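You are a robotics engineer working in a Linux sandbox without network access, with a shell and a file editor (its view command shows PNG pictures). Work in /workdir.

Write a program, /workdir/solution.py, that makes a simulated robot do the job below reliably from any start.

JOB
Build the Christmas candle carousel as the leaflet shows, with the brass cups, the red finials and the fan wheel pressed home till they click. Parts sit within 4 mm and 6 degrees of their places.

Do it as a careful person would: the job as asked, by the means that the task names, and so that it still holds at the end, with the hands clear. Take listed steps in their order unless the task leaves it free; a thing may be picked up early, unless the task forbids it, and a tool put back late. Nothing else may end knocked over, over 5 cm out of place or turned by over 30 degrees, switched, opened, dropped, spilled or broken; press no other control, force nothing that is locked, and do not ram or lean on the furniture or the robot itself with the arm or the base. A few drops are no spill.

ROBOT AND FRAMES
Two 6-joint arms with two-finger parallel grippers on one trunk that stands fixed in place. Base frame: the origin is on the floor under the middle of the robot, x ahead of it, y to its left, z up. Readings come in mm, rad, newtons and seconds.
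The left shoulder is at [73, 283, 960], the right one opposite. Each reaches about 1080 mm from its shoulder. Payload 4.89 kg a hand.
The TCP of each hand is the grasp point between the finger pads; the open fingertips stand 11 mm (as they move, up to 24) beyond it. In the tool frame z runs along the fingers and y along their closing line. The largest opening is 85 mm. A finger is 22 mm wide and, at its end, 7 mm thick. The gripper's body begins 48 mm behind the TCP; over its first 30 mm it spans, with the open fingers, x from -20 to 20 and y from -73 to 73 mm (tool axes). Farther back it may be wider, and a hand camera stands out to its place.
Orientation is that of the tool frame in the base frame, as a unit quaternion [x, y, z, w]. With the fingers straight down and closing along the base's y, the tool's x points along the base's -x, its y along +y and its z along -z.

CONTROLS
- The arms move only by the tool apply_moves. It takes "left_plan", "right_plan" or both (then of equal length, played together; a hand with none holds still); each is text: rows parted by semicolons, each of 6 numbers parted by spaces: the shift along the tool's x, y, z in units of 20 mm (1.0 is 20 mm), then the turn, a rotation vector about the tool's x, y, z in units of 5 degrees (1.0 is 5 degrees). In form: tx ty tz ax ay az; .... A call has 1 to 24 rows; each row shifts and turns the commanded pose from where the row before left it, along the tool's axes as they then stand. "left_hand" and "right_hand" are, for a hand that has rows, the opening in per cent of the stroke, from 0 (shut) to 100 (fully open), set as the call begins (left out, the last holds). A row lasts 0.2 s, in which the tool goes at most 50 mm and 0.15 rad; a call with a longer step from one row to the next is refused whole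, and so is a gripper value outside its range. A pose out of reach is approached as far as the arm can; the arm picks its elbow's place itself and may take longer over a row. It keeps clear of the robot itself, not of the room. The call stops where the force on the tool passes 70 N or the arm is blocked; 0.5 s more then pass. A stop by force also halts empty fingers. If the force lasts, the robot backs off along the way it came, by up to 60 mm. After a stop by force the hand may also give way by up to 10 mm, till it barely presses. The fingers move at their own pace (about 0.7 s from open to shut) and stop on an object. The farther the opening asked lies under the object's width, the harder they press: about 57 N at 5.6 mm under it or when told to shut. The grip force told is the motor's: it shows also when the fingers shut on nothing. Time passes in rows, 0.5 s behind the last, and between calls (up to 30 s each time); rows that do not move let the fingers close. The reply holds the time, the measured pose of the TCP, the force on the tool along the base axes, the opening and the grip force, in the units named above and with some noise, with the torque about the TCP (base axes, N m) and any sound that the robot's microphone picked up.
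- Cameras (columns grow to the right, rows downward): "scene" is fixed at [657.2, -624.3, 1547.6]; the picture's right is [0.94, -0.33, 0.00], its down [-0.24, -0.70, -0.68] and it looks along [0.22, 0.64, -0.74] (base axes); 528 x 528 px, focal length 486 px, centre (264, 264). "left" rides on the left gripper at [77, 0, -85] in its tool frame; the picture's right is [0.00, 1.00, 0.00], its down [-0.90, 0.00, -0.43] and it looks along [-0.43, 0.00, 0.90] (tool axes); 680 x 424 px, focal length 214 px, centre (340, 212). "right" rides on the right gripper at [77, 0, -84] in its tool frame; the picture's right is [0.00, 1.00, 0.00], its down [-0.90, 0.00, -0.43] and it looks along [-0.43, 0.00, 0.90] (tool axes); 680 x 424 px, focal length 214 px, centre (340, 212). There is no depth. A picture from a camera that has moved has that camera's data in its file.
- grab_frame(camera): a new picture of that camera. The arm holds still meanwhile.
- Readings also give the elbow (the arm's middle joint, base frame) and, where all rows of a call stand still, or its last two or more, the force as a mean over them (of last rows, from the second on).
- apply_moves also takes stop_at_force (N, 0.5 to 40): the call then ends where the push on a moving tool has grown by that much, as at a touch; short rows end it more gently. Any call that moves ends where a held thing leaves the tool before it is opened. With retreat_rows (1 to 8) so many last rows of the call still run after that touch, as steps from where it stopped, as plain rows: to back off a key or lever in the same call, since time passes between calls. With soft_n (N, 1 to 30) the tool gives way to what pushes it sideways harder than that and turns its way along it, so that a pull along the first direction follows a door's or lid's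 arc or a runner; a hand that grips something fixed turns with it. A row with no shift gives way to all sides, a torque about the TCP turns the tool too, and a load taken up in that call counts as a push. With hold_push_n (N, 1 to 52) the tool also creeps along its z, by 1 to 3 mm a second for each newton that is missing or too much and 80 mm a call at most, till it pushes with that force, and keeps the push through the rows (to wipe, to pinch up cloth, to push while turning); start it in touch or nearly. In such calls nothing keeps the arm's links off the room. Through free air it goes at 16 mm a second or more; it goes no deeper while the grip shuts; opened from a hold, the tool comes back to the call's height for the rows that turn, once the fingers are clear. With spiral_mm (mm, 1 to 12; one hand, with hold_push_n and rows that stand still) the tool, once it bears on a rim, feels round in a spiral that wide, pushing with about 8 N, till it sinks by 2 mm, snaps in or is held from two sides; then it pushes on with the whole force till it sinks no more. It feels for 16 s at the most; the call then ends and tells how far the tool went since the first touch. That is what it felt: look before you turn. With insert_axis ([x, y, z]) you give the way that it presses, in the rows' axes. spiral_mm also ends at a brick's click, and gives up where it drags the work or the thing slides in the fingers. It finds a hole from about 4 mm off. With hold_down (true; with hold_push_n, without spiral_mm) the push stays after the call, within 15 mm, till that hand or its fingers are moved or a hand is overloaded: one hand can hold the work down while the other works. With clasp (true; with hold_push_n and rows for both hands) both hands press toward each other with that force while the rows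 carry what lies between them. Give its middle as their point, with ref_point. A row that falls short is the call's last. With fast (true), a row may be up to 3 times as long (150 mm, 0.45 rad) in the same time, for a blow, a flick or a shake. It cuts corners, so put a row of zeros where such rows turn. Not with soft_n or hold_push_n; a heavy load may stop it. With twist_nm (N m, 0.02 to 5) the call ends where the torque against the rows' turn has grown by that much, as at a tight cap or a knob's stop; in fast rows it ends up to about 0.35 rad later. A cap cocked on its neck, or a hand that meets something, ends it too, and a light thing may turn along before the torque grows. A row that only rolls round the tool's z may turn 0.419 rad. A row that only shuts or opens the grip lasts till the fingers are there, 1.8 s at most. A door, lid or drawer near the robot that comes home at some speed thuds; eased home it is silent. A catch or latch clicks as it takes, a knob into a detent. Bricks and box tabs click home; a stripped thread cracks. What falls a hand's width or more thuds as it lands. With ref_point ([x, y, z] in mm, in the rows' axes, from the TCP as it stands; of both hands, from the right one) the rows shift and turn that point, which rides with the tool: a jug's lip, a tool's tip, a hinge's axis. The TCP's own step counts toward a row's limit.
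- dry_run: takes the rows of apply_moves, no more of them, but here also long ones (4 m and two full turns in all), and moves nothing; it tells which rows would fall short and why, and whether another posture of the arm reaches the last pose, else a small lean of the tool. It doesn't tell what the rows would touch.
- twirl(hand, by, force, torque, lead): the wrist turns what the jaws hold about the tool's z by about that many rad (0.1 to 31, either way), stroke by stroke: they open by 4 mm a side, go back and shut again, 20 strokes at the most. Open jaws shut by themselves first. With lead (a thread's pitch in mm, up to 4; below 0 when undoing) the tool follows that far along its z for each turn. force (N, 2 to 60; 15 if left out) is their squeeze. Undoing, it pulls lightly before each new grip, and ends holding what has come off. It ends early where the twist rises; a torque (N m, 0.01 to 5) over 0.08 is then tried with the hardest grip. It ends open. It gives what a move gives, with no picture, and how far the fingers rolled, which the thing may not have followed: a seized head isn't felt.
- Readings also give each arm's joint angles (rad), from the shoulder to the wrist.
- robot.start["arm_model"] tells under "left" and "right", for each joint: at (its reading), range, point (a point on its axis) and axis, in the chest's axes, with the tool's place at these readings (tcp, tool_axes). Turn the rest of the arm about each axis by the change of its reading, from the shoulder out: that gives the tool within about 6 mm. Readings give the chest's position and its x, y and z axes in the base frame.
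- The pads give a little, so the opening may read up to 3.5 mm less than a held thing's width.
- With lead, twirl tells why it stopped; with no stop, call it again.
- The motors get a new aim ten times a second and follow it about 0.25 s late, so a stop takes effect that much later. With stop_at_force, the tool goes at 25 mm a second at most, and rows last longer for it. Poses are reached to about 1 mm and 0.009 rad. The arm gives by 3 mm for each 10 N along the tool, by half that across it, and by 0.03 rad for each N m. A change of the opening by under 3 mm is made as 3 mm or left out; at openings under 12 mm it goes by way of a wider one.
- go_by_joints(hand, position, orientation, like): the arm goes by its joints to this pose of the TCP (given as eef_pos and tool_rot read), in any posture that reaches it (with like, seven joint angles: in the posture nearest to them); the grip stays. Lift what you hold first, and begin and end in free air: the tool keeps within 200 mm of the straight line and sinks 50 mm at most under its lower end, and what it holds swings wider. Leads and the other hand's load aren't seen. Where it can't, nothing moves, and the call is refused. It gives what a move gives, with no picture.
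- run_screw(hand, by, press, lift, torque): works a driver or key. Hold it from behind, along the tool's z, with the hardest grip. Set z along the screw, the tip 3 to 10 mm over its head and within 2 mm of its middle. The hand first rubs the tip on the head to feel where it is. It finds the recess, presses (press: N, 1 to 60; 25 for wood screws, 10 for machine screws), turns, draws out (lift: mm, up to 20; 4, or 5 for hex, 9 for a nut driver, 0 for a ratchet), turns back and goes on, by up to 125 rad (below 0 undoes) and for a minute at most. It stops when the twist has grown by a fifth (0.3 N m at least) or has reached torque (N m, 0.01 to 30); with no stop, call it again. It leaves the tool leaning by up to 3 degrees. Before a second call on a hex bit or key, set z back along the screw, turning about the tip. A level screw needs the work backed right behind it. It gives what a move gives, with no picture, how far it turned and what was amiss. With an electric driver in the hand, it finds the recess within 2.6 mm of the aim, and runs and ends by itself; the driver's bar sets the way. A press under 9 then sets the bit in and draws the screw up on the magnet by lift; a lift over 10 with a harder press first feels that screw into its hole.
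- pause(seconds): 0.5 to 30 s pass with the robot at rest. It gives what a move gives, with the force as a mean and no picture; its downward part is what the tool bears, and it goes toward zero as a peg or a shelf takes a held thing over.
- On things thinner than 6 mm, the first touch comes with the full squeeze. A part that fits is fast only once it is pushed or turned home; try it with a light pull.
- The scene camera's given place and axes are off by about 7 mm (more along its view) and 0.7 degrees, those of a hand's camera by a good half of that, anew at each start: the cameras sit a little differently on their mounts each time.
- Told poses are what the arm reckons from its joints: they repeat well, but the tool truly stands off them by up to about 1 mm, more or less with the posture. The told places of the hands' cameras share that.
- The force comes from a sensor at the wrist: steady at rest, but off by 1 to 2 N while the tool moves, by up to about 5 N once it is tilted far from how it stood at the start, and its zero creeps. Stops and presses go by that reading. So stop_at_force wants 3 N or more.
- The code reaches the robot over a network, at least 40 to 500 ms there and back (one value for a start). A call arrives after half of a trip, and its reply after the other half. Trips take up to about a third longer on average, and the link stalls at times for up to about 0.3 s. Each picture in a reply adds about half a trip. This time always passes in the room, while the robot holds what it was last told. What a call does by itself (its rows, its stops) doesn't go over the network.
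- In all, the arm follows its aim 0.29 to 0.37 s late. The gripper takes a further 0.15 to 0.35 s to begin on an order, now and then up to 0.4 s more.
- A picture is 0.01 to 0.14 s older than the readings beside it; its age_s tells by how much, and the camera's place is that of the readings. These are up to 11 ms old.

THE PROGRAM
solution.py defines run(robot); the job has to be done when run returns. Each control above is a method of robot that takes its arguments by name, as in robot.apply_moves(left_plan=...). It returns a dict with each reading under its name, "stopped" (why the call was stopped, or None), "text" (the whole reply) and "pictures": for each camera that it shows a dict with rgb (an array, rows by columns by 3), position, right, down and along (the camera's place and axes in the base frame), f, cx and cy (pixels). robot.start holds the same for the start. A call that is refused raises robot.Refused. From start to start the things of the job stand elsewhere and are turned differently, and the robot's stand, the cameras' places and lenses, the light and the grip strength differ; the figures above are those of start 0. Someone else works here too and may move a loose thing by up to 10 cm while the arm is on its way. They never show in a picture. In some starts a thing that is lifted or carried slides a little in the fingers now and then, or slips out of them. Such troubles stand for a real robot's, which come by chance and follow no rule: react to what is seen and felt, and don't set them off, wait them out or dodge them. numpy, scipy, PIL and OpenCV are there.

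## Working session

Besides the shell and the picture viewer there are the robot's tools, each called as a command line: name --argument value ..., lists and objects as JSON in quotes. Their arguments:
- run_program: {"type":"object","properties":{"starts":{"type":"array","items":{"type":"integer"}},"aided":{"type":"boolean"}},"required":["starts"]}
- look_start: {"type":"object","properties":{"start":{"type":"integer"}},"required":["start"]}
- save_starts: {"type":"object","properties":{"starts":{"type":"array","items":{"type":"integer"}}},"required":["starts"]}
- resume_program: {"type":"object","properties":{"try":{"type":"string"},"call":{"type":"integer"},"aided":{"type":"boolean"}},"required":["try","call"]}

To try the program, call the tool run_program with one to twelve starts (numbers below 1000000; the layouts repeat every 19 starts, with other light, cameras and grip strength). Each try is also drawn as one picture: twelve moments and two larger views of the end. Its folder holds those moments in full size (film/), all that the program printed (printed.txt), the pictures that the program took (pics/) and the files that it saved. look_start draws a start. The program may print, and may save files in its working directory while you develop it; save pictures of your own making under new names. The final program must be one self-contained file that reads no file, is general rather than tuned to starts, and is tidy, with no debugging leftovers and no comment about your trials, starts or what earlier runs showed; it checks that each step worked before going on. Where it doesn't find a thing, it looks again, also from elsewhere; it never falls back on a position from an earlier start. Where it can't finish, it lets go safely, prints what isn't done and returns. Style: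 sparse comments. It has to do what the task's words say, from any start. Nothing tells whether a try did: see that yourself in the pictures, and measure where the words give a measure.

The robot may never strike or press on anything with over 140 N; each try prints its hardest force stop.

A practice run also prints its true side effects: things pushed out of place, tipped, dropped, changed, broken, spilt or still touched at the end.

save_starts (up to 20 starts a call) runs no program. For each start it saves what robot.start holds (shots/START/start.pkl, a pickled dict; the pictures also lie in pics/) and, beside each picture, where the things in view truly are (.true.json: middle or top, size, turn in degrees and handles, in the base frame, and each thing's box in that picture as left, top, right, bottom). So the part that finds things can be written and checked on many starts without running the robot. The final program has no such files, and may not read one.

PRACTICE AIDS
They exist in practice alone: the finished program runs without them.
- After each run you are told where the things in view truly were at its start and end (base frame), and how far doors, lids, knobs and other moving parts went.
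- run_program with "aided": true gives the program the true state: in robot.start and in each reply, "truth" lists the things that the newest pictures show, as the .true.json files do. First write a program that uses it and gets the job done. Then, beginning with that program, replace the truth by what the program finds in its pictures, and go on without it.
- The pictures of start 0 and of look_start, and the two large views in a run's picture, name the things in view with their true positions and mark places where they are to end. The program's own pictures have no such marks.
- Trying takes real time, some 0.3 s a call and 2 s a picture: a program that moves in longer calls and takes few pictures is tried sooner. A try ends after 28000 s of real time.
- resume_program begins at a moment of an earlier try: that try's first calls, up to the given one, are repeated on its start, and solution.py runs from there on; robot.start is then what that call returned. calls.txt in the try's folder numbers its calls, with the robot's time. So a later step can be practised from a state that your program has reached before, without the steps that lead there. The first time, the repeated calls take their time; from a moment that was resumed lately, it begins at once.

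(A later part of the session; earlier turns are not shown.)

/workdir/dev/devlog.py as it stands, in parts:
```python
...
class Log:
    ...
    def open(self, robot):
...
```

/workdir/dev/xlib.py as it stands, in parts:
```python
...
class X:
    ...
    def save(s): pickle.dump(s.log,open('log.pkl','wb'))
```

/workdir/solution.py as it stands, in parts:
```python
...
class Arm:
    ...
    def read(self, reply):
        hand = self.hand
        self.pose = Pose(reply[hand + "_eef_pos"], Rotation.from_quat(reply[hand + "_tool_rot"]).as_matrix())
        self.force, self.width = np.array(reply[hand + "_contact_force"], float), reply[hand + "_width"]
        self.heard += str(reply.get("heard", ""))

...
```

View /tmp/ends.png

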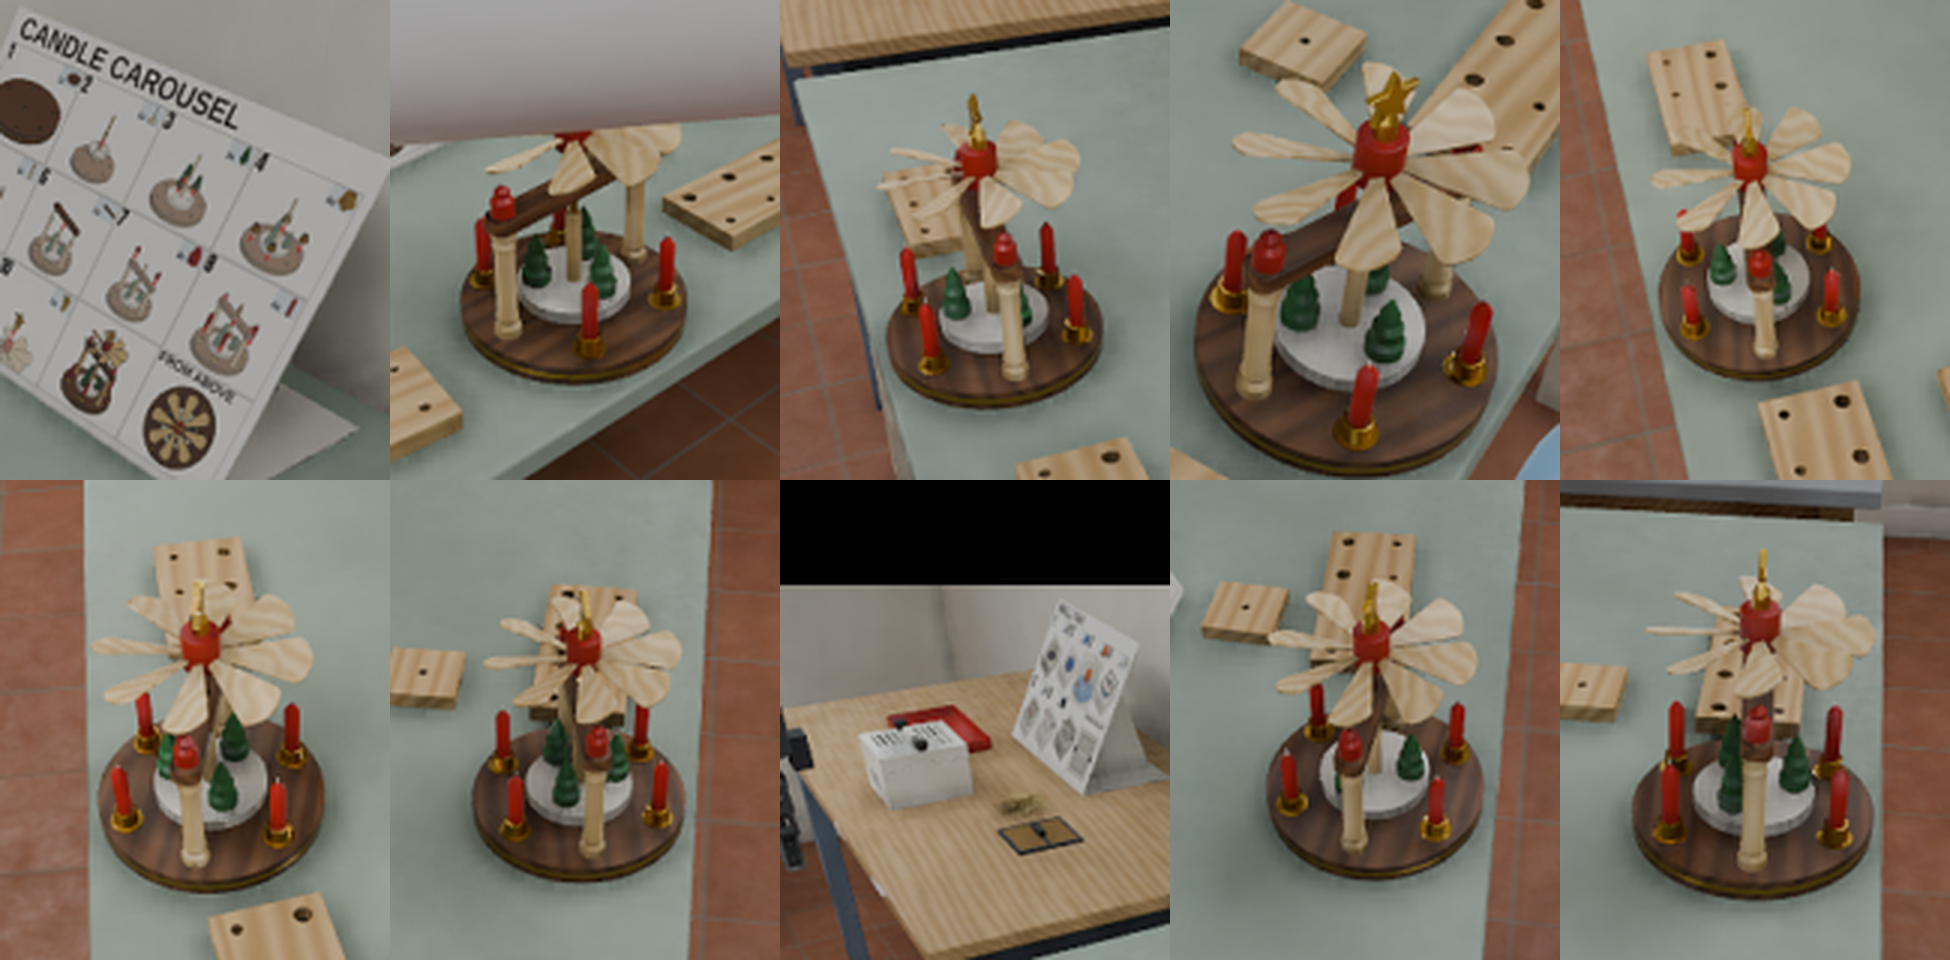

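```bash
cd /workdir; sed -n 1540,1605p solution.py; sed -n 1800,1881p solution.py
```

```text
        def over(height, offset=(0, 0)):
            sideways = np.cross(UP, tool.R[:, 1]) * offset[0] + tool.R[:, 1] * offset[1]
            return Pose(place.p + height * UP + sideways, place.R @ spin(twist)) * arm.held.inv()

        def height():
            return (arm.pose * arm.held).p[2] - place.p[2]

        self.travel(arm, arm.in_reach(over(seat.depth + 24)))
        offsets = itertools.cycle(SEARCH)
        for _ in range(len(SEARCH) + 2):
            offset, place = next(offsets), world.locate_seat(seat, [self.look(arm)])
            if Posture(arm, over(0).p, over(0).R).span > 808:
                raise Trouble("the seat of the %s is out of reach" % part.kind.name)
            # A leaning hand gives way sideways when it meets the rim, which tips the part in the fingers.
            gently = (5, 1.25) if arm.grasp.lean > 40 * DEG else (8,)
            self.touch_down(arm, over(seat.depth + 4.5, offset), over(-10, offset), *gently)
            if 3 < height() < seat.depth - 1.8 and not arm.clicked:
                self.feel(arm, arm.pose.moved(-(height() + 8) * UP), 16)
            if arm.clicked or height() < min(0.55 * seat.depth, 12):
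                break
            # Meeting the rim early shows that the part has slid down in the fingers.
            if height() > seat.depth + 1.5:
                arm.held = arm.held.moved((seat.depth - height()) * arm.pose.R[2])
                offsets = itertools.cycle(SEARCH[1:])
            self.relax(arm)
            self.lift(arm, seat.depth + 24 - height())
        else:
            raise Trouble("the %s does not go in" % part.kind.name)
        part.pose = arm.pose * arm.held
        world.fill(seat, part)
        if seat.clicks and (arm.clicked or arm.grasp.lean < PRESS_LEAN):
            self.press(arm, seat)
        self.relax(arm)
        if not world.sits(seat, [self.let_go(arm, opening)]):
            raise Trouble("the %s may not be seated" % part.kind.name)

    def press(self, arm, seat):
        """Pushes straight down, easing off sideways, till the part clicks and is felt to be home."""
        for _ in range(12):
            if arm.push[2] > (6 if arm.clicked else 56):
                break
            sink = 2.5 if arm.clicked else np.clip((60 - arm.push[2]) / STIFFNESS[2], 2, 7)
            if arm.play([arm.aim.moved(arm.push * [1, 1, 0] / STIFFNESS - sink * UP)], step=3.5, still=1, pushing=True):
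                break
        high = (arm.pose * arm.held).p[2] - self.world.place_of(seat).p[2]
        seat.pressed = arm.clicked or (high < 1.2 and arm.push[2] > 50)

    def press_again(self, seat):
        """Grips a part that sits loosely in its place from above and presses it home."""
        part = seat.part
        grip = self.best_grip(part, [grasp for grasp in grasps(part.kind) if grasp.lean < 31 * DEG])
        if not grip:
            raise Trouble("the %s can't be reached to press it" % part.kind.name)
        arm, grasp, take = grip
        if self.pick(arm, part, grasp, *take):
            self.press(arm, seat)
            self.relax(arm)
            if not (self.world.sits(seat, [self.let_go(arm, opening)]) and seat.pressed):
                raise Trouble("the %s did not click" % part.kind.name)

    def stand_star(self, part, giver, grasp, take):
        """One hand lifts the fallen star by its collar; the other takes it by its faces and stands it up."""
        if not self.pick(giver, part, grasp, *take):
            return
        self.lift(giver, 25)
        inward = aimed(-giver.side * 90 * DEG, grasp.lean - 45 * DEG)
            contact = world.base.pose.p + radius * level(bearing(shift) + angle * DEG) + (RACK - TABLE) * UP
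            p = contact - fingertip(56) * R[:, 2] + 11 * abs(R[2, 0]) * UP + np.outer(np.linspace(0, 1, 8), shift)
            Rs = np.array([R] * len(p))
            cost = sum(max(hand_cost(near, p[:n] - 3 * UP, Rs[:n], 56) + arm_cost(near, Posture(arm, p[:n], Rs[:n])))
                       for near, n in ((ground, 1), (others, len(p))))
            ways.append((cost / 2 + abs(angle) / 20 + Posture(arm, p[0] + 50 * UP, R).strain(), arm, Pose(p[0], R)))
        cost, arm, tool = min(ways, key=lambda way: way[0])
        if cost == np.inf:
            raise Trouble("the base can't be reached")
        self.make_way(arm)
        self.travel(arm, tool.moved(45 * UP), 56)
        planned = world.base.pose.p
        world.locate_carousel([self.look(arm)])
        if world.stale or apart(planned, world.base.pose.p) > 6:
            return
        self.touch_down(arm, tool.moved(6 * UP), tool.moved(-8 * UP), 5)
        pushed = arm.aim.moved(-(13 - arm.push[2]) / STIFFNESS[2] * UP)
        arm.play([pushed, pushed, pushed.moved(shift + 3 * unit(shift))], step=6, still=1, pushing=True)
        world.set_base(world.base.pose.moved(shift))
        for _ in range(2):
            arm.play(arm.column(arm.pose, arm.pose.p[2], tool.p[2] + 70), step=15, still=1)
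        world.locate_carousel([self.look(arm)])

    # ------------------------------------------------------------ the whole

    def free_hands(self):
        """Puts down whatever is still held."""
        for arm in self.arms:
            if arm.part and not arm.part.seat and not arm.clicked:
                with contextlib.suppress(*SETBACKS):
                    self.move(arm, arm.column(arm.pose, arm.pose.p[2], arm.pose.p[2] + 25), step=10)
                    self.put_down(arm)
            if arm.part:
                arm.part.pose = arm.pose * arm.held
                with contextlib.suppress(*SETBACKS):
                    self.let_go(arm, arm.grasp.width + 9)

    def step(self):
        world = self.world
        if world.stale:
            self.look_round()
            self.target = None
        elif self.site is None or apart(self.site, world.base.pose.p) > 20:
            self.bring_base()
        else:
            self.keep_out = np.vstack([slab(circle(r, 400), 0) + world.base.pose.p for r in (110, 125)])
            seat = next(seat for seat in world.seats if not seat.done)
            loose = [other for other in world.seats if other.kind is seat.kind and other.part and not other.done]
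            if loose:
                self.press_again(loose[0])
            else:
                self.advance(seat.kind)

    def run(self):
        """Works till a last look round shows every seat filled, or till it gets no further."""
        world, most, idle, checked, why = self.world, 0, 0, False, "none"
        while idle < 40 and self.mishaps < 8:
            done = sum(seat.done for seat in world.seats)
            if done > most:
                most, self.mishaps, idle = done, 0, 0
            idle += 1
            try:
                if done == len(world.seats) and not world.stale:
                    if checked:
                        break
                    world.stale = True
                checked = world.stale
                self.step()
            except SETBACKS as setback:
                self.mishaps, why = self.mishaps + 1, str(setback)
                self.free_hands()
                world.stale = True
        for arm in self.arms:
            with contextlib.suppress(*SETBACKS):
                self.make_way(arm, lowest=930)
        missing = ", ".join(seat.kind.name for seat in world.seats if not seat.done)
        print("Not done: %s. Last setback: %s." % (missing, why) if missing else "The carousel is built.")


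def run(robot):
    job = Job(robot)
    job.run()
```

```bash
cd /workdir; grep -n "SETBACKS =" solution.py; grep -n "def press_again" -A13 solution.py; grep -n "def press_again" -A13 dev/src/*.py | cut -c1-170; python3 -m pyflakes solution.py 2>&1 | head; python3 - <<'E'
import symtable,builtins
src=open('/workdir/solution.py').read()
top=symtable.symtable(src,'s','exec')
G={s.get_name() for s in top.get_symbols() if s.is_assigned() or s.is_imported() or s.is_namespace()}
def walk(t,path):
    for s in t.get_symbols():
        if s.is_global() and s.is_referenced() and s.get_name() not in G and not hasattr(builtins,s.get_name()):
            print('undefined',path,s.get_name())
    for c in t.get_children(): walk(c,path+'.'+c.get_name())
walk(top,'')
print('checked')
E
cd runs; python3 - <<'E'
from PIL import Image
import glob
W=Image.new('RGB',(1056,528))
for i,d in enumerate(['029_start120','030_start127']):
    W.paste(Image.open(sorted(glob.glob(d+'/film/[01]*s.png'))[-1]).convert('RGB').resize((528,528)),(i*528,0))
W.resize((1760,880),Image.LANCZOS).save('/tmp/ends2.png')
E
```

```text
1335:SETBACKS = (Trouble, ArithmeticError, LookupError, ValueError, cv2.error)
1587:    def press_again(self, seat):
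1588-        """Grips a part that sits loosely in its place from above and presses it home."""
1589-        part = seat.part
1590-        grip = self.best_grip(part, [grasp for grasp in grasps(part.kind) if grasp.lean < 31 * DEG])
1591-        if not grip:
1592-            raise Trouble("the %s can't be reached to press it" % part.kind.name)
1593-        arm, grasp, take = grip
1594-        if self.pick(arm, part, grasp, *take):
1595-            self.press(arm, seat)
1596-            self.relax(arm)
1597-            if not (self.world.sits(seat, [self.let_go(arm, opening)]) and seat.pressed):
1598-                raise Trouble("the %s did not click" % part.kind.name)
1599-
1600-    def stand_star(self, part, giver, grasp, take):
dev/src/g_job.py:268:    def press_again(self, seat):
dev/src/g_job.py-269-        """Grips a part that sits loosely in its place from above and presses it home."""
dev/src/g_job.py-270-        part = seat.part
dev/src/g_job.py-271-        grip = self.best_grip(part, [grasp for grasp in grasps(part.kind) if grasp.lean < 31 * DEG])
dev/src/g_job.py-272-        if not grip:
dev/src/g_job.py-273-            raise Trouble("the %s can't be reached to press it" % part.kind.name)
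dev/src/g_job.py-274-        arm, grasp, take = grip
dev/src/g_job.py-275-        if self.pick(arm, part, grasp, *take):
dev/src/g_job.py-276-            self.press(arm, seat)
dev/src/g_job.py-277-            self.relax(arm)
dev/src/g_job.py-278-            if not (self.world.sits(seat, [self.let_go(arm, opening)]) and seat.pressed):
dev/src/g_job.py-279-                raise Trouble("the %s did not click" % part.kind.name)
dev/src/g_job.py-280-
dev/src/g_job.py-281-    def stand_star(self, part, giver, grasp, take):
python3.13: No module named pyflakes
undefined .Part.top self
undefined .Job.press_again opening
checked
```

View /tmp/ends2.png

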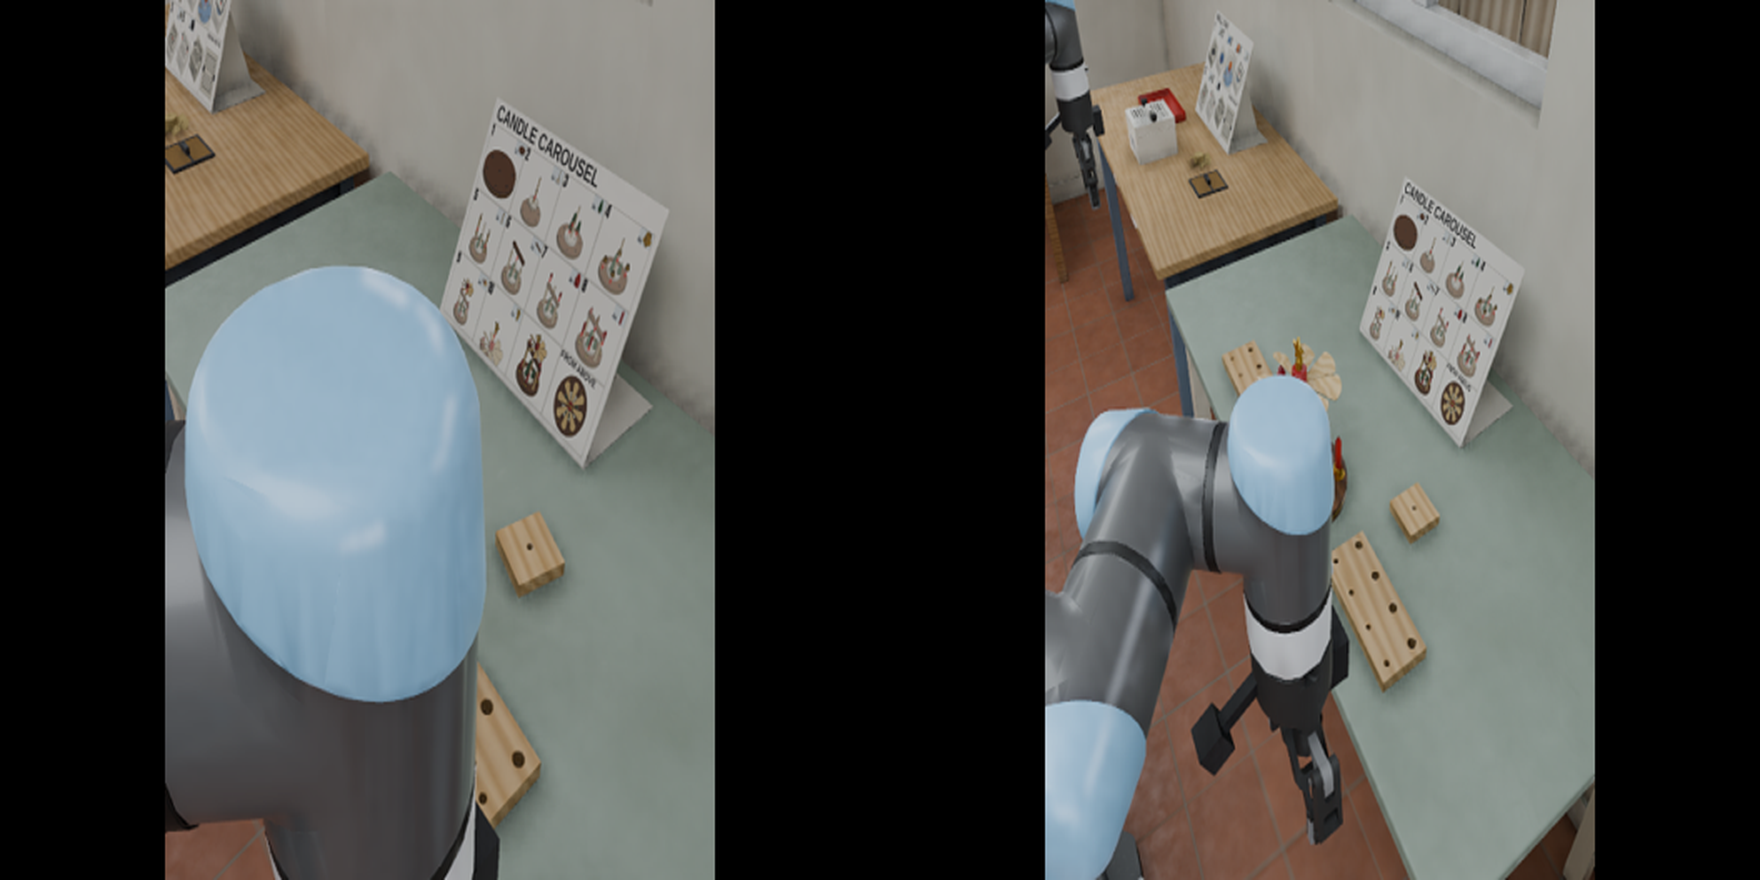

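```bash
cd /workdir; sed -n 740,1060p solution.py
```

```text
class Arm:
    def __init__(self, robot, hand):
        self.robot, self.hand, self.side = robot, hand, 1 if hand == "left" else -1
        self.root = np.add(robot.start["chest position"], robot.start["arm_model"][hand]["point"][0])
        self.camera, self.offsets = Camera(robot.start["pictures"][hand]), []
        self.part, self.grasp, self.held, self.gripped, self.heard = None, None, None, 0.0, ""
        self.read(robot.start)
        self.aim, self.zero = self.pose, self.force

    def read(self, reply):
        hand = self.hand
        self.pose = Pose(reply[hand + "_eef_pos"], Rotation.from_quat(reply[hand + "_tool_rot"]).as_matrix())
        self.force, self.width = np.array(reply[hand + "_contact_force"], float), reply[hand + "_width"]
        self.heard += str(reply.get("heard", ""))

    @property
    def push(self):
        """The force on the tool, less what was last read in free air."""
        return self.force - self.zero

    @property
    def clicked(self):
        return "snap" in self.heard or "click" in self.heard

    def play(self, poses, step=35.0, still=0, opening=None, pushing=False, **options):
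        """Leads the tool through the poses. Gives why it was stopped, or None.

        Rows start from the measured pose, except while the arm pushes and so lags behind its aim.
        """
        if not pushing:
            self.aim = self.pose
        if opening is not None:
            options[self.hand + "_hand"] = round(100 * opening / STROKE, 1)
        path = [self.aim]
        for goal in poses:
            last = path[-1]
            count = math.ceil(max(norm(goal.p - last.p) / step, last.angle_to(goal) / 0.135, 1e-3))
            path += [last.toward(goal, k / count) for k in range(1, count + 1)]
        path += path[-1:] * still
        rows = [np.r_[a.into(b.p) / 20, rotvec(a.R.T @ b.R) / (5 * DEG)] for a, b in zip(path, path[1:])]
        for first in range(0, len(rows), 24):
            plan = "; ".join(" ".join("%.5f" % value for value in row) for row in rows[first:first + 24])
            try:
                reply = self.robot.apply_moves(**{self.hand + "_plan": plan}, **options)
            except self.robot.Refused as refusal:
                raise Trouble("a move was refused") from refusal
            self.read(reply)
            if reply["stopped"]:
                self.aim = self.pose
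                return reply["stopped"]
        self.aim = path[-1]
        return None

    def in_reach(self, pose):
        """The pose, drawn in toward the shoulder if it is too far."""
        for _ in range(3):
            posture = Posture(self, pose.p, pose.R)
            pose = pose.moved(-posture.out * max(posture.forward - math.sqrt(806 ** 2 - posture.rise ** 2), 0))
        return pose

    def column(self, pose, start, end):
        """Poses straight over a pose, from one height to another."""
        heights = np.linspace(start, end, math.ceil(abs(end - start) / 34) + 1)[1:]
        return [self.in_reach(pose.moved((height - pose.p[2]) * UP)) for height in heights]

    def sweep(self, start, goal, height):
        """Level poses round the shoulder from over start to over goal, with no joint near its end."""
        def state(pose):
            arm = pose.p - self.root
            return np.r_[apart(pose.p, self.root), bearing(arm), Posture(self, pose.p, pose.R).roll, pose.axis]

        first, last = state(start), state(goal)
        angle = abs(last - first)[1:3].sum() + between(start.axis, goal.axis)
        count = math.ceil(max(apart(start.p, goal.p) / 33, angle / 0.14, 1))
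        poses = []
        for radius, heading, roll, *z in np.linspace(first, last, count + 1):
            p, z = np.r_[(self.root + radius * level(heading))[:2], height], unit(z)
            x = -Posture(self, p, swing(UP, z)).link
            poses.append(self.in_reach(Pose(p, np.c_[x, np.cross(z, x), z] @ spin(roll))))
        return poses

    def picture(self):
        """A picture, the tool's pose as it was taken, and the opening."""
        picture = self.robot.grab_frame(camera=self.hand)["pictures"][self.hand]
        u, _, vt = np.linalg.svd(np.c_[picture["right"], picture["down"], picture["along"]])
        tool = Pose(picture["position"], u @ vt) * MOUNT.inv()
        self.offsets.append(tool.p - self.pose.p)
        return picture["rgb"], tool.moved(-np.median(self.offsets, 0)), self.width


# ---------------------------------------------------------------- planning

class Ground:
    """How high things stand, seen from above, with their outlines widened by 2, 4, 8, 16 and 64 mm."""
    CELL = 2.0

    def __init__(self, points, floor=TABLE):
        self.floor, self.origin = floor, points[:, :2].min(0) - 70
        self.shape = np.int32((points[:, :2].max(0) + 70 - self.origin) / self.CELL)
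        heights = np.zeros(self.shape.prod(), np.uint8)
        np.maximum.at(heights, self.index(points), np.uint8(np.clip(points[:, 2] - floor + 0.5, 0, 255)))
        maps = [cv2.dilate(heights.reshape(self.shape), disc(cells)) for cells in (1, 2, 4, 8)]
        self.maps = [m.ravel() for m in maps + [cv2.dilate(maps[-1], disc(8), iterations=3)]]

    def index(self, points):
        i, j = (np.clip(np.int32((points[..., k] - self.origin[k]) / self.CELL + 0.5), 0, self.shape[k] - 1)
                for k in (0, 1))
        return i * self.shape[1] + j

    def gaps(self, points, *levels):
        """For each set of points, the least height over the ground at each level of widening."""
        index, heights = self.index(points), points[..., 2] - self.floor
        return [(heights - self.maps[k][index]).min(-1) for k in levels]

    def tool_gaps(self, p, R, points, *levels):
        """The same for the points of a tool at each of many poses."""
        batches = [slice(k, k + 100) for k in range(0, len(p) + 1, 100)]
        return np.hstack([self.gaps(spread(p[some], R[some], points), *levels) for some in batches])


@functools.lru_cache(None)
def hand_points(opening):
    fingers, rest = gripper(opening)
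    palm = skin(rest[2:3], 5)
    return [np.float32(skin(fingers, 4)), np.float32(np.r_[skin(rest, 10), palm[palm[:, 2] > -60]])]


def spread(p, R, points):
    """The points of a tool, for each of many poses."""
    return points @ np.float32(R).transpose(0, 2, 1) + np.float32(p)[:, None]


class Grasp:
    """A way to hold a part: the tool's pose in the part's frame, before any turn about the part's axis."""

    def __init__(self, pose, width, cost=0.0):
        self.pose, self.width, self.cost = pose, round(width), cost
        self.lean = between(pose.axis, -UP)


TURNS = np.array([spin(k * 15 * DEG) for k in range(24)])


@functools.lru_cache(None)
def grasps(kind):
    """For each hold and lean, the best places of the pads that reach so far down and so far past the axis."""
    found, falls = [], not kind.flat and any(45 < tilt < 135 for tilt in kind.rests)
    leans = (0, 10, 20, 30, 38, 45, 52, 59) + (75, 90, 105, 128) * falls + (143, 158) * (kind is CUP)
    for (low, high, width, floor), lean in itertools.product(kind.holds, leans):
        R = aimed(0, lean * DEG)
        tips = np.array([[x, 0, z] for x in range(-16, 25) for z in range(low - 24, high + 8)], float)

        def margins(points):
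            x, _, z = ((points - tips[:, None]) @ R).T
            return np.minimum(11 - abs(x), np.minimum(-z, 38 + z)).T

        line = margins(np.outer(np.arange(low + 0.5, high), UP))
        length, depth = (line > 1).sum(1), line.max(1)
        cost = 8 / np.clip(length, 0.1, 16) + 2 / np.maximum(depth, 0.1) + 0.003 * abs(tips[:, 2] - kind.middle[2])
        wide = np.unique(np.round(kind.skin[abs(kind.skin[:, 1]) > width / 2 + 0.8] * [0.5, 0, 0.5]), axis=0) * 2
        x, _, z = ((np.r_[[kind.height * UP], wide] - tips[:, None]) @ R).T
        pinched = ((z < 0.8) & (abs(x) < np.where(z < -38, 19, 11.8)))[1:].any(0)
        on_palm = (z[0] < -43 - fingertip(width)) & (abs(x[0]) < 22)
        cost[(length < 4) | (depth < 2.5) | pinched | on_palm] = np.inf
        past, lowest = tips[:, 0] + 11 * abs(math.cos(lean * DEG)), tips[:, 2] - 11 * math.sin(lean * DEG)
        chosen = set()
        limits = (99, 7.5, 6, 4.5, 3.5) if falls and lean > 25 else (99,)
        for most, least in itertools.product(limits, np.linspace(floor, high - 7, 4)):
            allowed = np.where((past <= most) & (lowest >= least), cost, np.inf)
            if allowed.min() < np.inf:
                chosen.add(allowed.argmin())
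        for k, flip, along in itertools.product(sorted(chosen), (0, math.pi), (0, -45, 45) if kind is BAR else [0]):
            pose = Pose(tips[k] - fingertip(width) * R[:, 2] + along * AHEAD, R @ spin(flip))
            found.append(Grasp(pose, width, cost[k] + abs(along) / 30))
    if kind in (FINIAL, CANDLE, CUP):
        for past, aside, flip in itertools.product((4, 7), (0, -6, 6), (-90, 90)):
            place = [past - fingertip(kind.height), aside, kind.height / 2]
            end_to_end = Pose(place, aimed(0, 90 * DEG) @ spin(flip * DEG))
            found.append(Grasp(end_to_end, kind.height, 6 + abs(aside) / 6 - past / 4))
    return found


def collar_grasps():
    """Grips on a fallen star, square to its faces and clear of its points."""
    found = []
    for lean, past, flip in itertools.product((90, 105), (3, 4, 5), (0, math.pi)):
        R = aimed(90 * DEG, lean * DEG) @ spin(flip)
        found.append(Grasp(Pose([0, past, 8.5] - fingertip(15) * R[:, 2], R), 15, 2 / past))
    return found


def hand_cost(ground, p, R, opening):
    """What it costs to have the hand at each pose, for how near it comes to things."""
    fingers, rest = hand_points(opening)
    touching, near, close = ground.tool_gaps(p, R, fingers, 0, 1, 2)
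    body, beside, wide = ground.tool_gaps(p, R, rest, 1, 2, 3)
    cost = 0.5 * ramp(-touching, -4, -1.5) + 1.2 * (near < 1) + 0.4 * (close < 1)
    cost += 1.2 * (beside < 4) + 0.4 * (wide < 8)
    return np.where((touching < 1.4) | (body < 4), np.inf, cost)


def arm_cost(ground, posture):
    gap = ground.gaps(posture.joints, 4)[0] - 62
    return posture.strain() + np.where(gap < 3, np.inf, ramp(-gap, -25, -3))


class Stop:
    """A pose at which a part is taken or left, with the cost of each arm, grasp and turn about the part's axis.

    symmetry: the turn about its axis that makes no difference here, 0 for any. rise: the way out of a hole.
    """

    def __init__(self, kind, pose, arms, holds, symmetry, extra=0.0, rise=0.0, seat=None, added=0.0):
        self.kind, self.pose, self.arms, self.holds = kind, pose, arms, holds
        self.extra, self.seat, self.opening = extra, seat, None
        self.stride = max(round(symmetry / (15 * DEG)), 1)
        p, R = self.tools()
        tips = np.array([[fingertip(grasp.width)] for grasp in holds])
        lowest = p[..., 2] + tips * R[..., 2, 2] - 11 * abs(R[..., 2, 0])
        barred = (kind.flat & (np.arange(24) % 12 > 0)) | (lowest < TABLE + 1.4)
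        too_far = np.array([Posture(arm, p + (rise + 25) * UP, R).span > 804 for arm in arms])
        self.own = np.float32(np.where(barred | too_far, np.inf, 4 * abs(R[..., 2, 1])) + added)
        self.rate(self.own + np.array([Posture(arm, p, R).strain() for arm in arms]))

    def tools(self):
        """The tool's place and axes for each grasp and turn."""
        p = np.array([grasp.pose.p for grasp in self.holds]) @ TURNS.transpose(0, 2, 1)
        R = self.pose.R @ TURNS @ np.array([grasp.pose.R for grasp in self.holds])[:, None]
        return self.pose.out(p).transpose(1, 0, 2), R

    def rate(self, cost):
        """best: for each arm, grasp and turn, the least cost among the turns that make no difference."""
        self.cost = np.float32(cost)
        folded = np.float32(cost.reshape(*cost.shape[:2], -1, self.stride).min(2) + self.extra)
        self.best = np.tile(folded, 24 // self.stride) if self.stride > 1 else folded

    def check(self, ground):
        """Adds the cost of coming near other things, or near the part itself with the open hand."""
        itself = Ground(self.pose.out(self.kind.skin), self.pose.out(self.kind.corners)[:, 2].min() - 60)
        p, R = self.tools()
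        room, self.opening = np.full(p.shape[:2], np.inf), np.zeros(p.shape[:2], np.uint8)
        widths = np.array([[grasp.width] for grasp in self.holds])
        for width in np.unique(widths):
            some = np.isfinite(self.cost).any(0) & (widths == width)
            shut = room.copy()
            shut[some] = hand_cost(ground, p[some], R[some], width)
            for play, extra in ((18, 0), (9, 1), (30, 2.5)):
                opening = min(width + play, STROKE)
                some &= room > shut + extra
                fingers, rest = (itself.tool_gaps(p[some], R[some], points, 0)[0] for points in hand_points(opening))
                cost = np.maximum(shut[some], hand_cost(ground, p[some], R[some], opening))
                cost += np.where((fingers < 1) | (rest < 3), np.inf, extra)
                self.opening[some] = np.where(cost < room[some], opening, self.opening[some])
                room[some] = np.minimum(room[some], cost)
        self.rate(self.own + room + np.array([arm_cost(ground, Posture(arm, p, R)) for arm in self.arms]))

    def hand(self, arm, grasp, turn_index):
        """The tool's pose and the opening, for the cheapest turn that comes to the same as the given one."""
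        turns = np.arange(turn_index % self.stride, 24, self.stride)
        k = turns[self.cost[arm, grasp, turns].argmin()]
        return self.pose * Pose(0 * UP, TURNS[k]) * self.holds[grasp].pose, int(self.opening[grasp, k])


def first_move(start, relays, goals, ground):
    """The cheapest way from the start to any goal in up to four moves.

    Gives its cost and its first move as (arm, grasp, hand that takes, stop, hand that leaves), or None.
    """
    holding = np.array([[grasp.cost + 1.5] for grasp in start.holds], np.float32)
    while True:
        layers = [[(stop.best, [stop]) for stop in goals]]
        for _ in range(3 if relays else 0):
            costs = np.array(np.broadcast_arrays(*[cost for cost, _ in layers[-1]], relays[0].best))[:-1] + holding
            least, which = costs.min(0), costs.argmin(0)
            onward = [(stop, stop.best + least) for stop in relays]
            layers.append([(stop.best + total.min() - stop.extra, [stop] + layers[-1][which.flat[total.argmin()]][1])
                           for stop, total in onward])
        taking = start.best + holding
        totals, chain = min(((taking + cost, chain) for cost, chain in sum(layers, [])), key=lambda way: way[0].min())
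        if totals.min() == np.inf:
            return np.inf, None
        unchecked = [stop for stop in [start] + chain if stop.opening is None]
        if not unchecked:
            arm, grasp, k = np.unravel_index(totals.argmin(), totals.shape)
            return totals.min(), (start.arms[arm], start.holds[grasp], start.hand(arm, grasp, k), chain[0],
                                  chain[0].hand(arm, grasp, k))
        for stop in unchecked:
            stop.check(ground)


# ---------------------------------------------------------------- what is where

class Part:
    def __init__(self, kind, pose, views=()):
        self.kind, self.pose, self.views = kind, pose, list(views)
        self.seat, self.seen_close, self.racked = None, False, False

    @property
    def middle(self):
        return self.pose.out(self.kind.middle)

    @property
    def top(self):
        return self.pose.out(self.kind.corners)[:, 2].max()

    @property
    def hulls(self):
        return [self.pose.out(corners) for _, corners in self.kind.pieces]

    @property
    def skin(self):
        return self.pose.out(self.kind.skin)

    @property
    def fallen(self):
        return self.pose.tilt > 30 * DEG

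    def land(self, racks):
        """Makes the height exact if it is nearly that of the table or of a rack's hole."""
```

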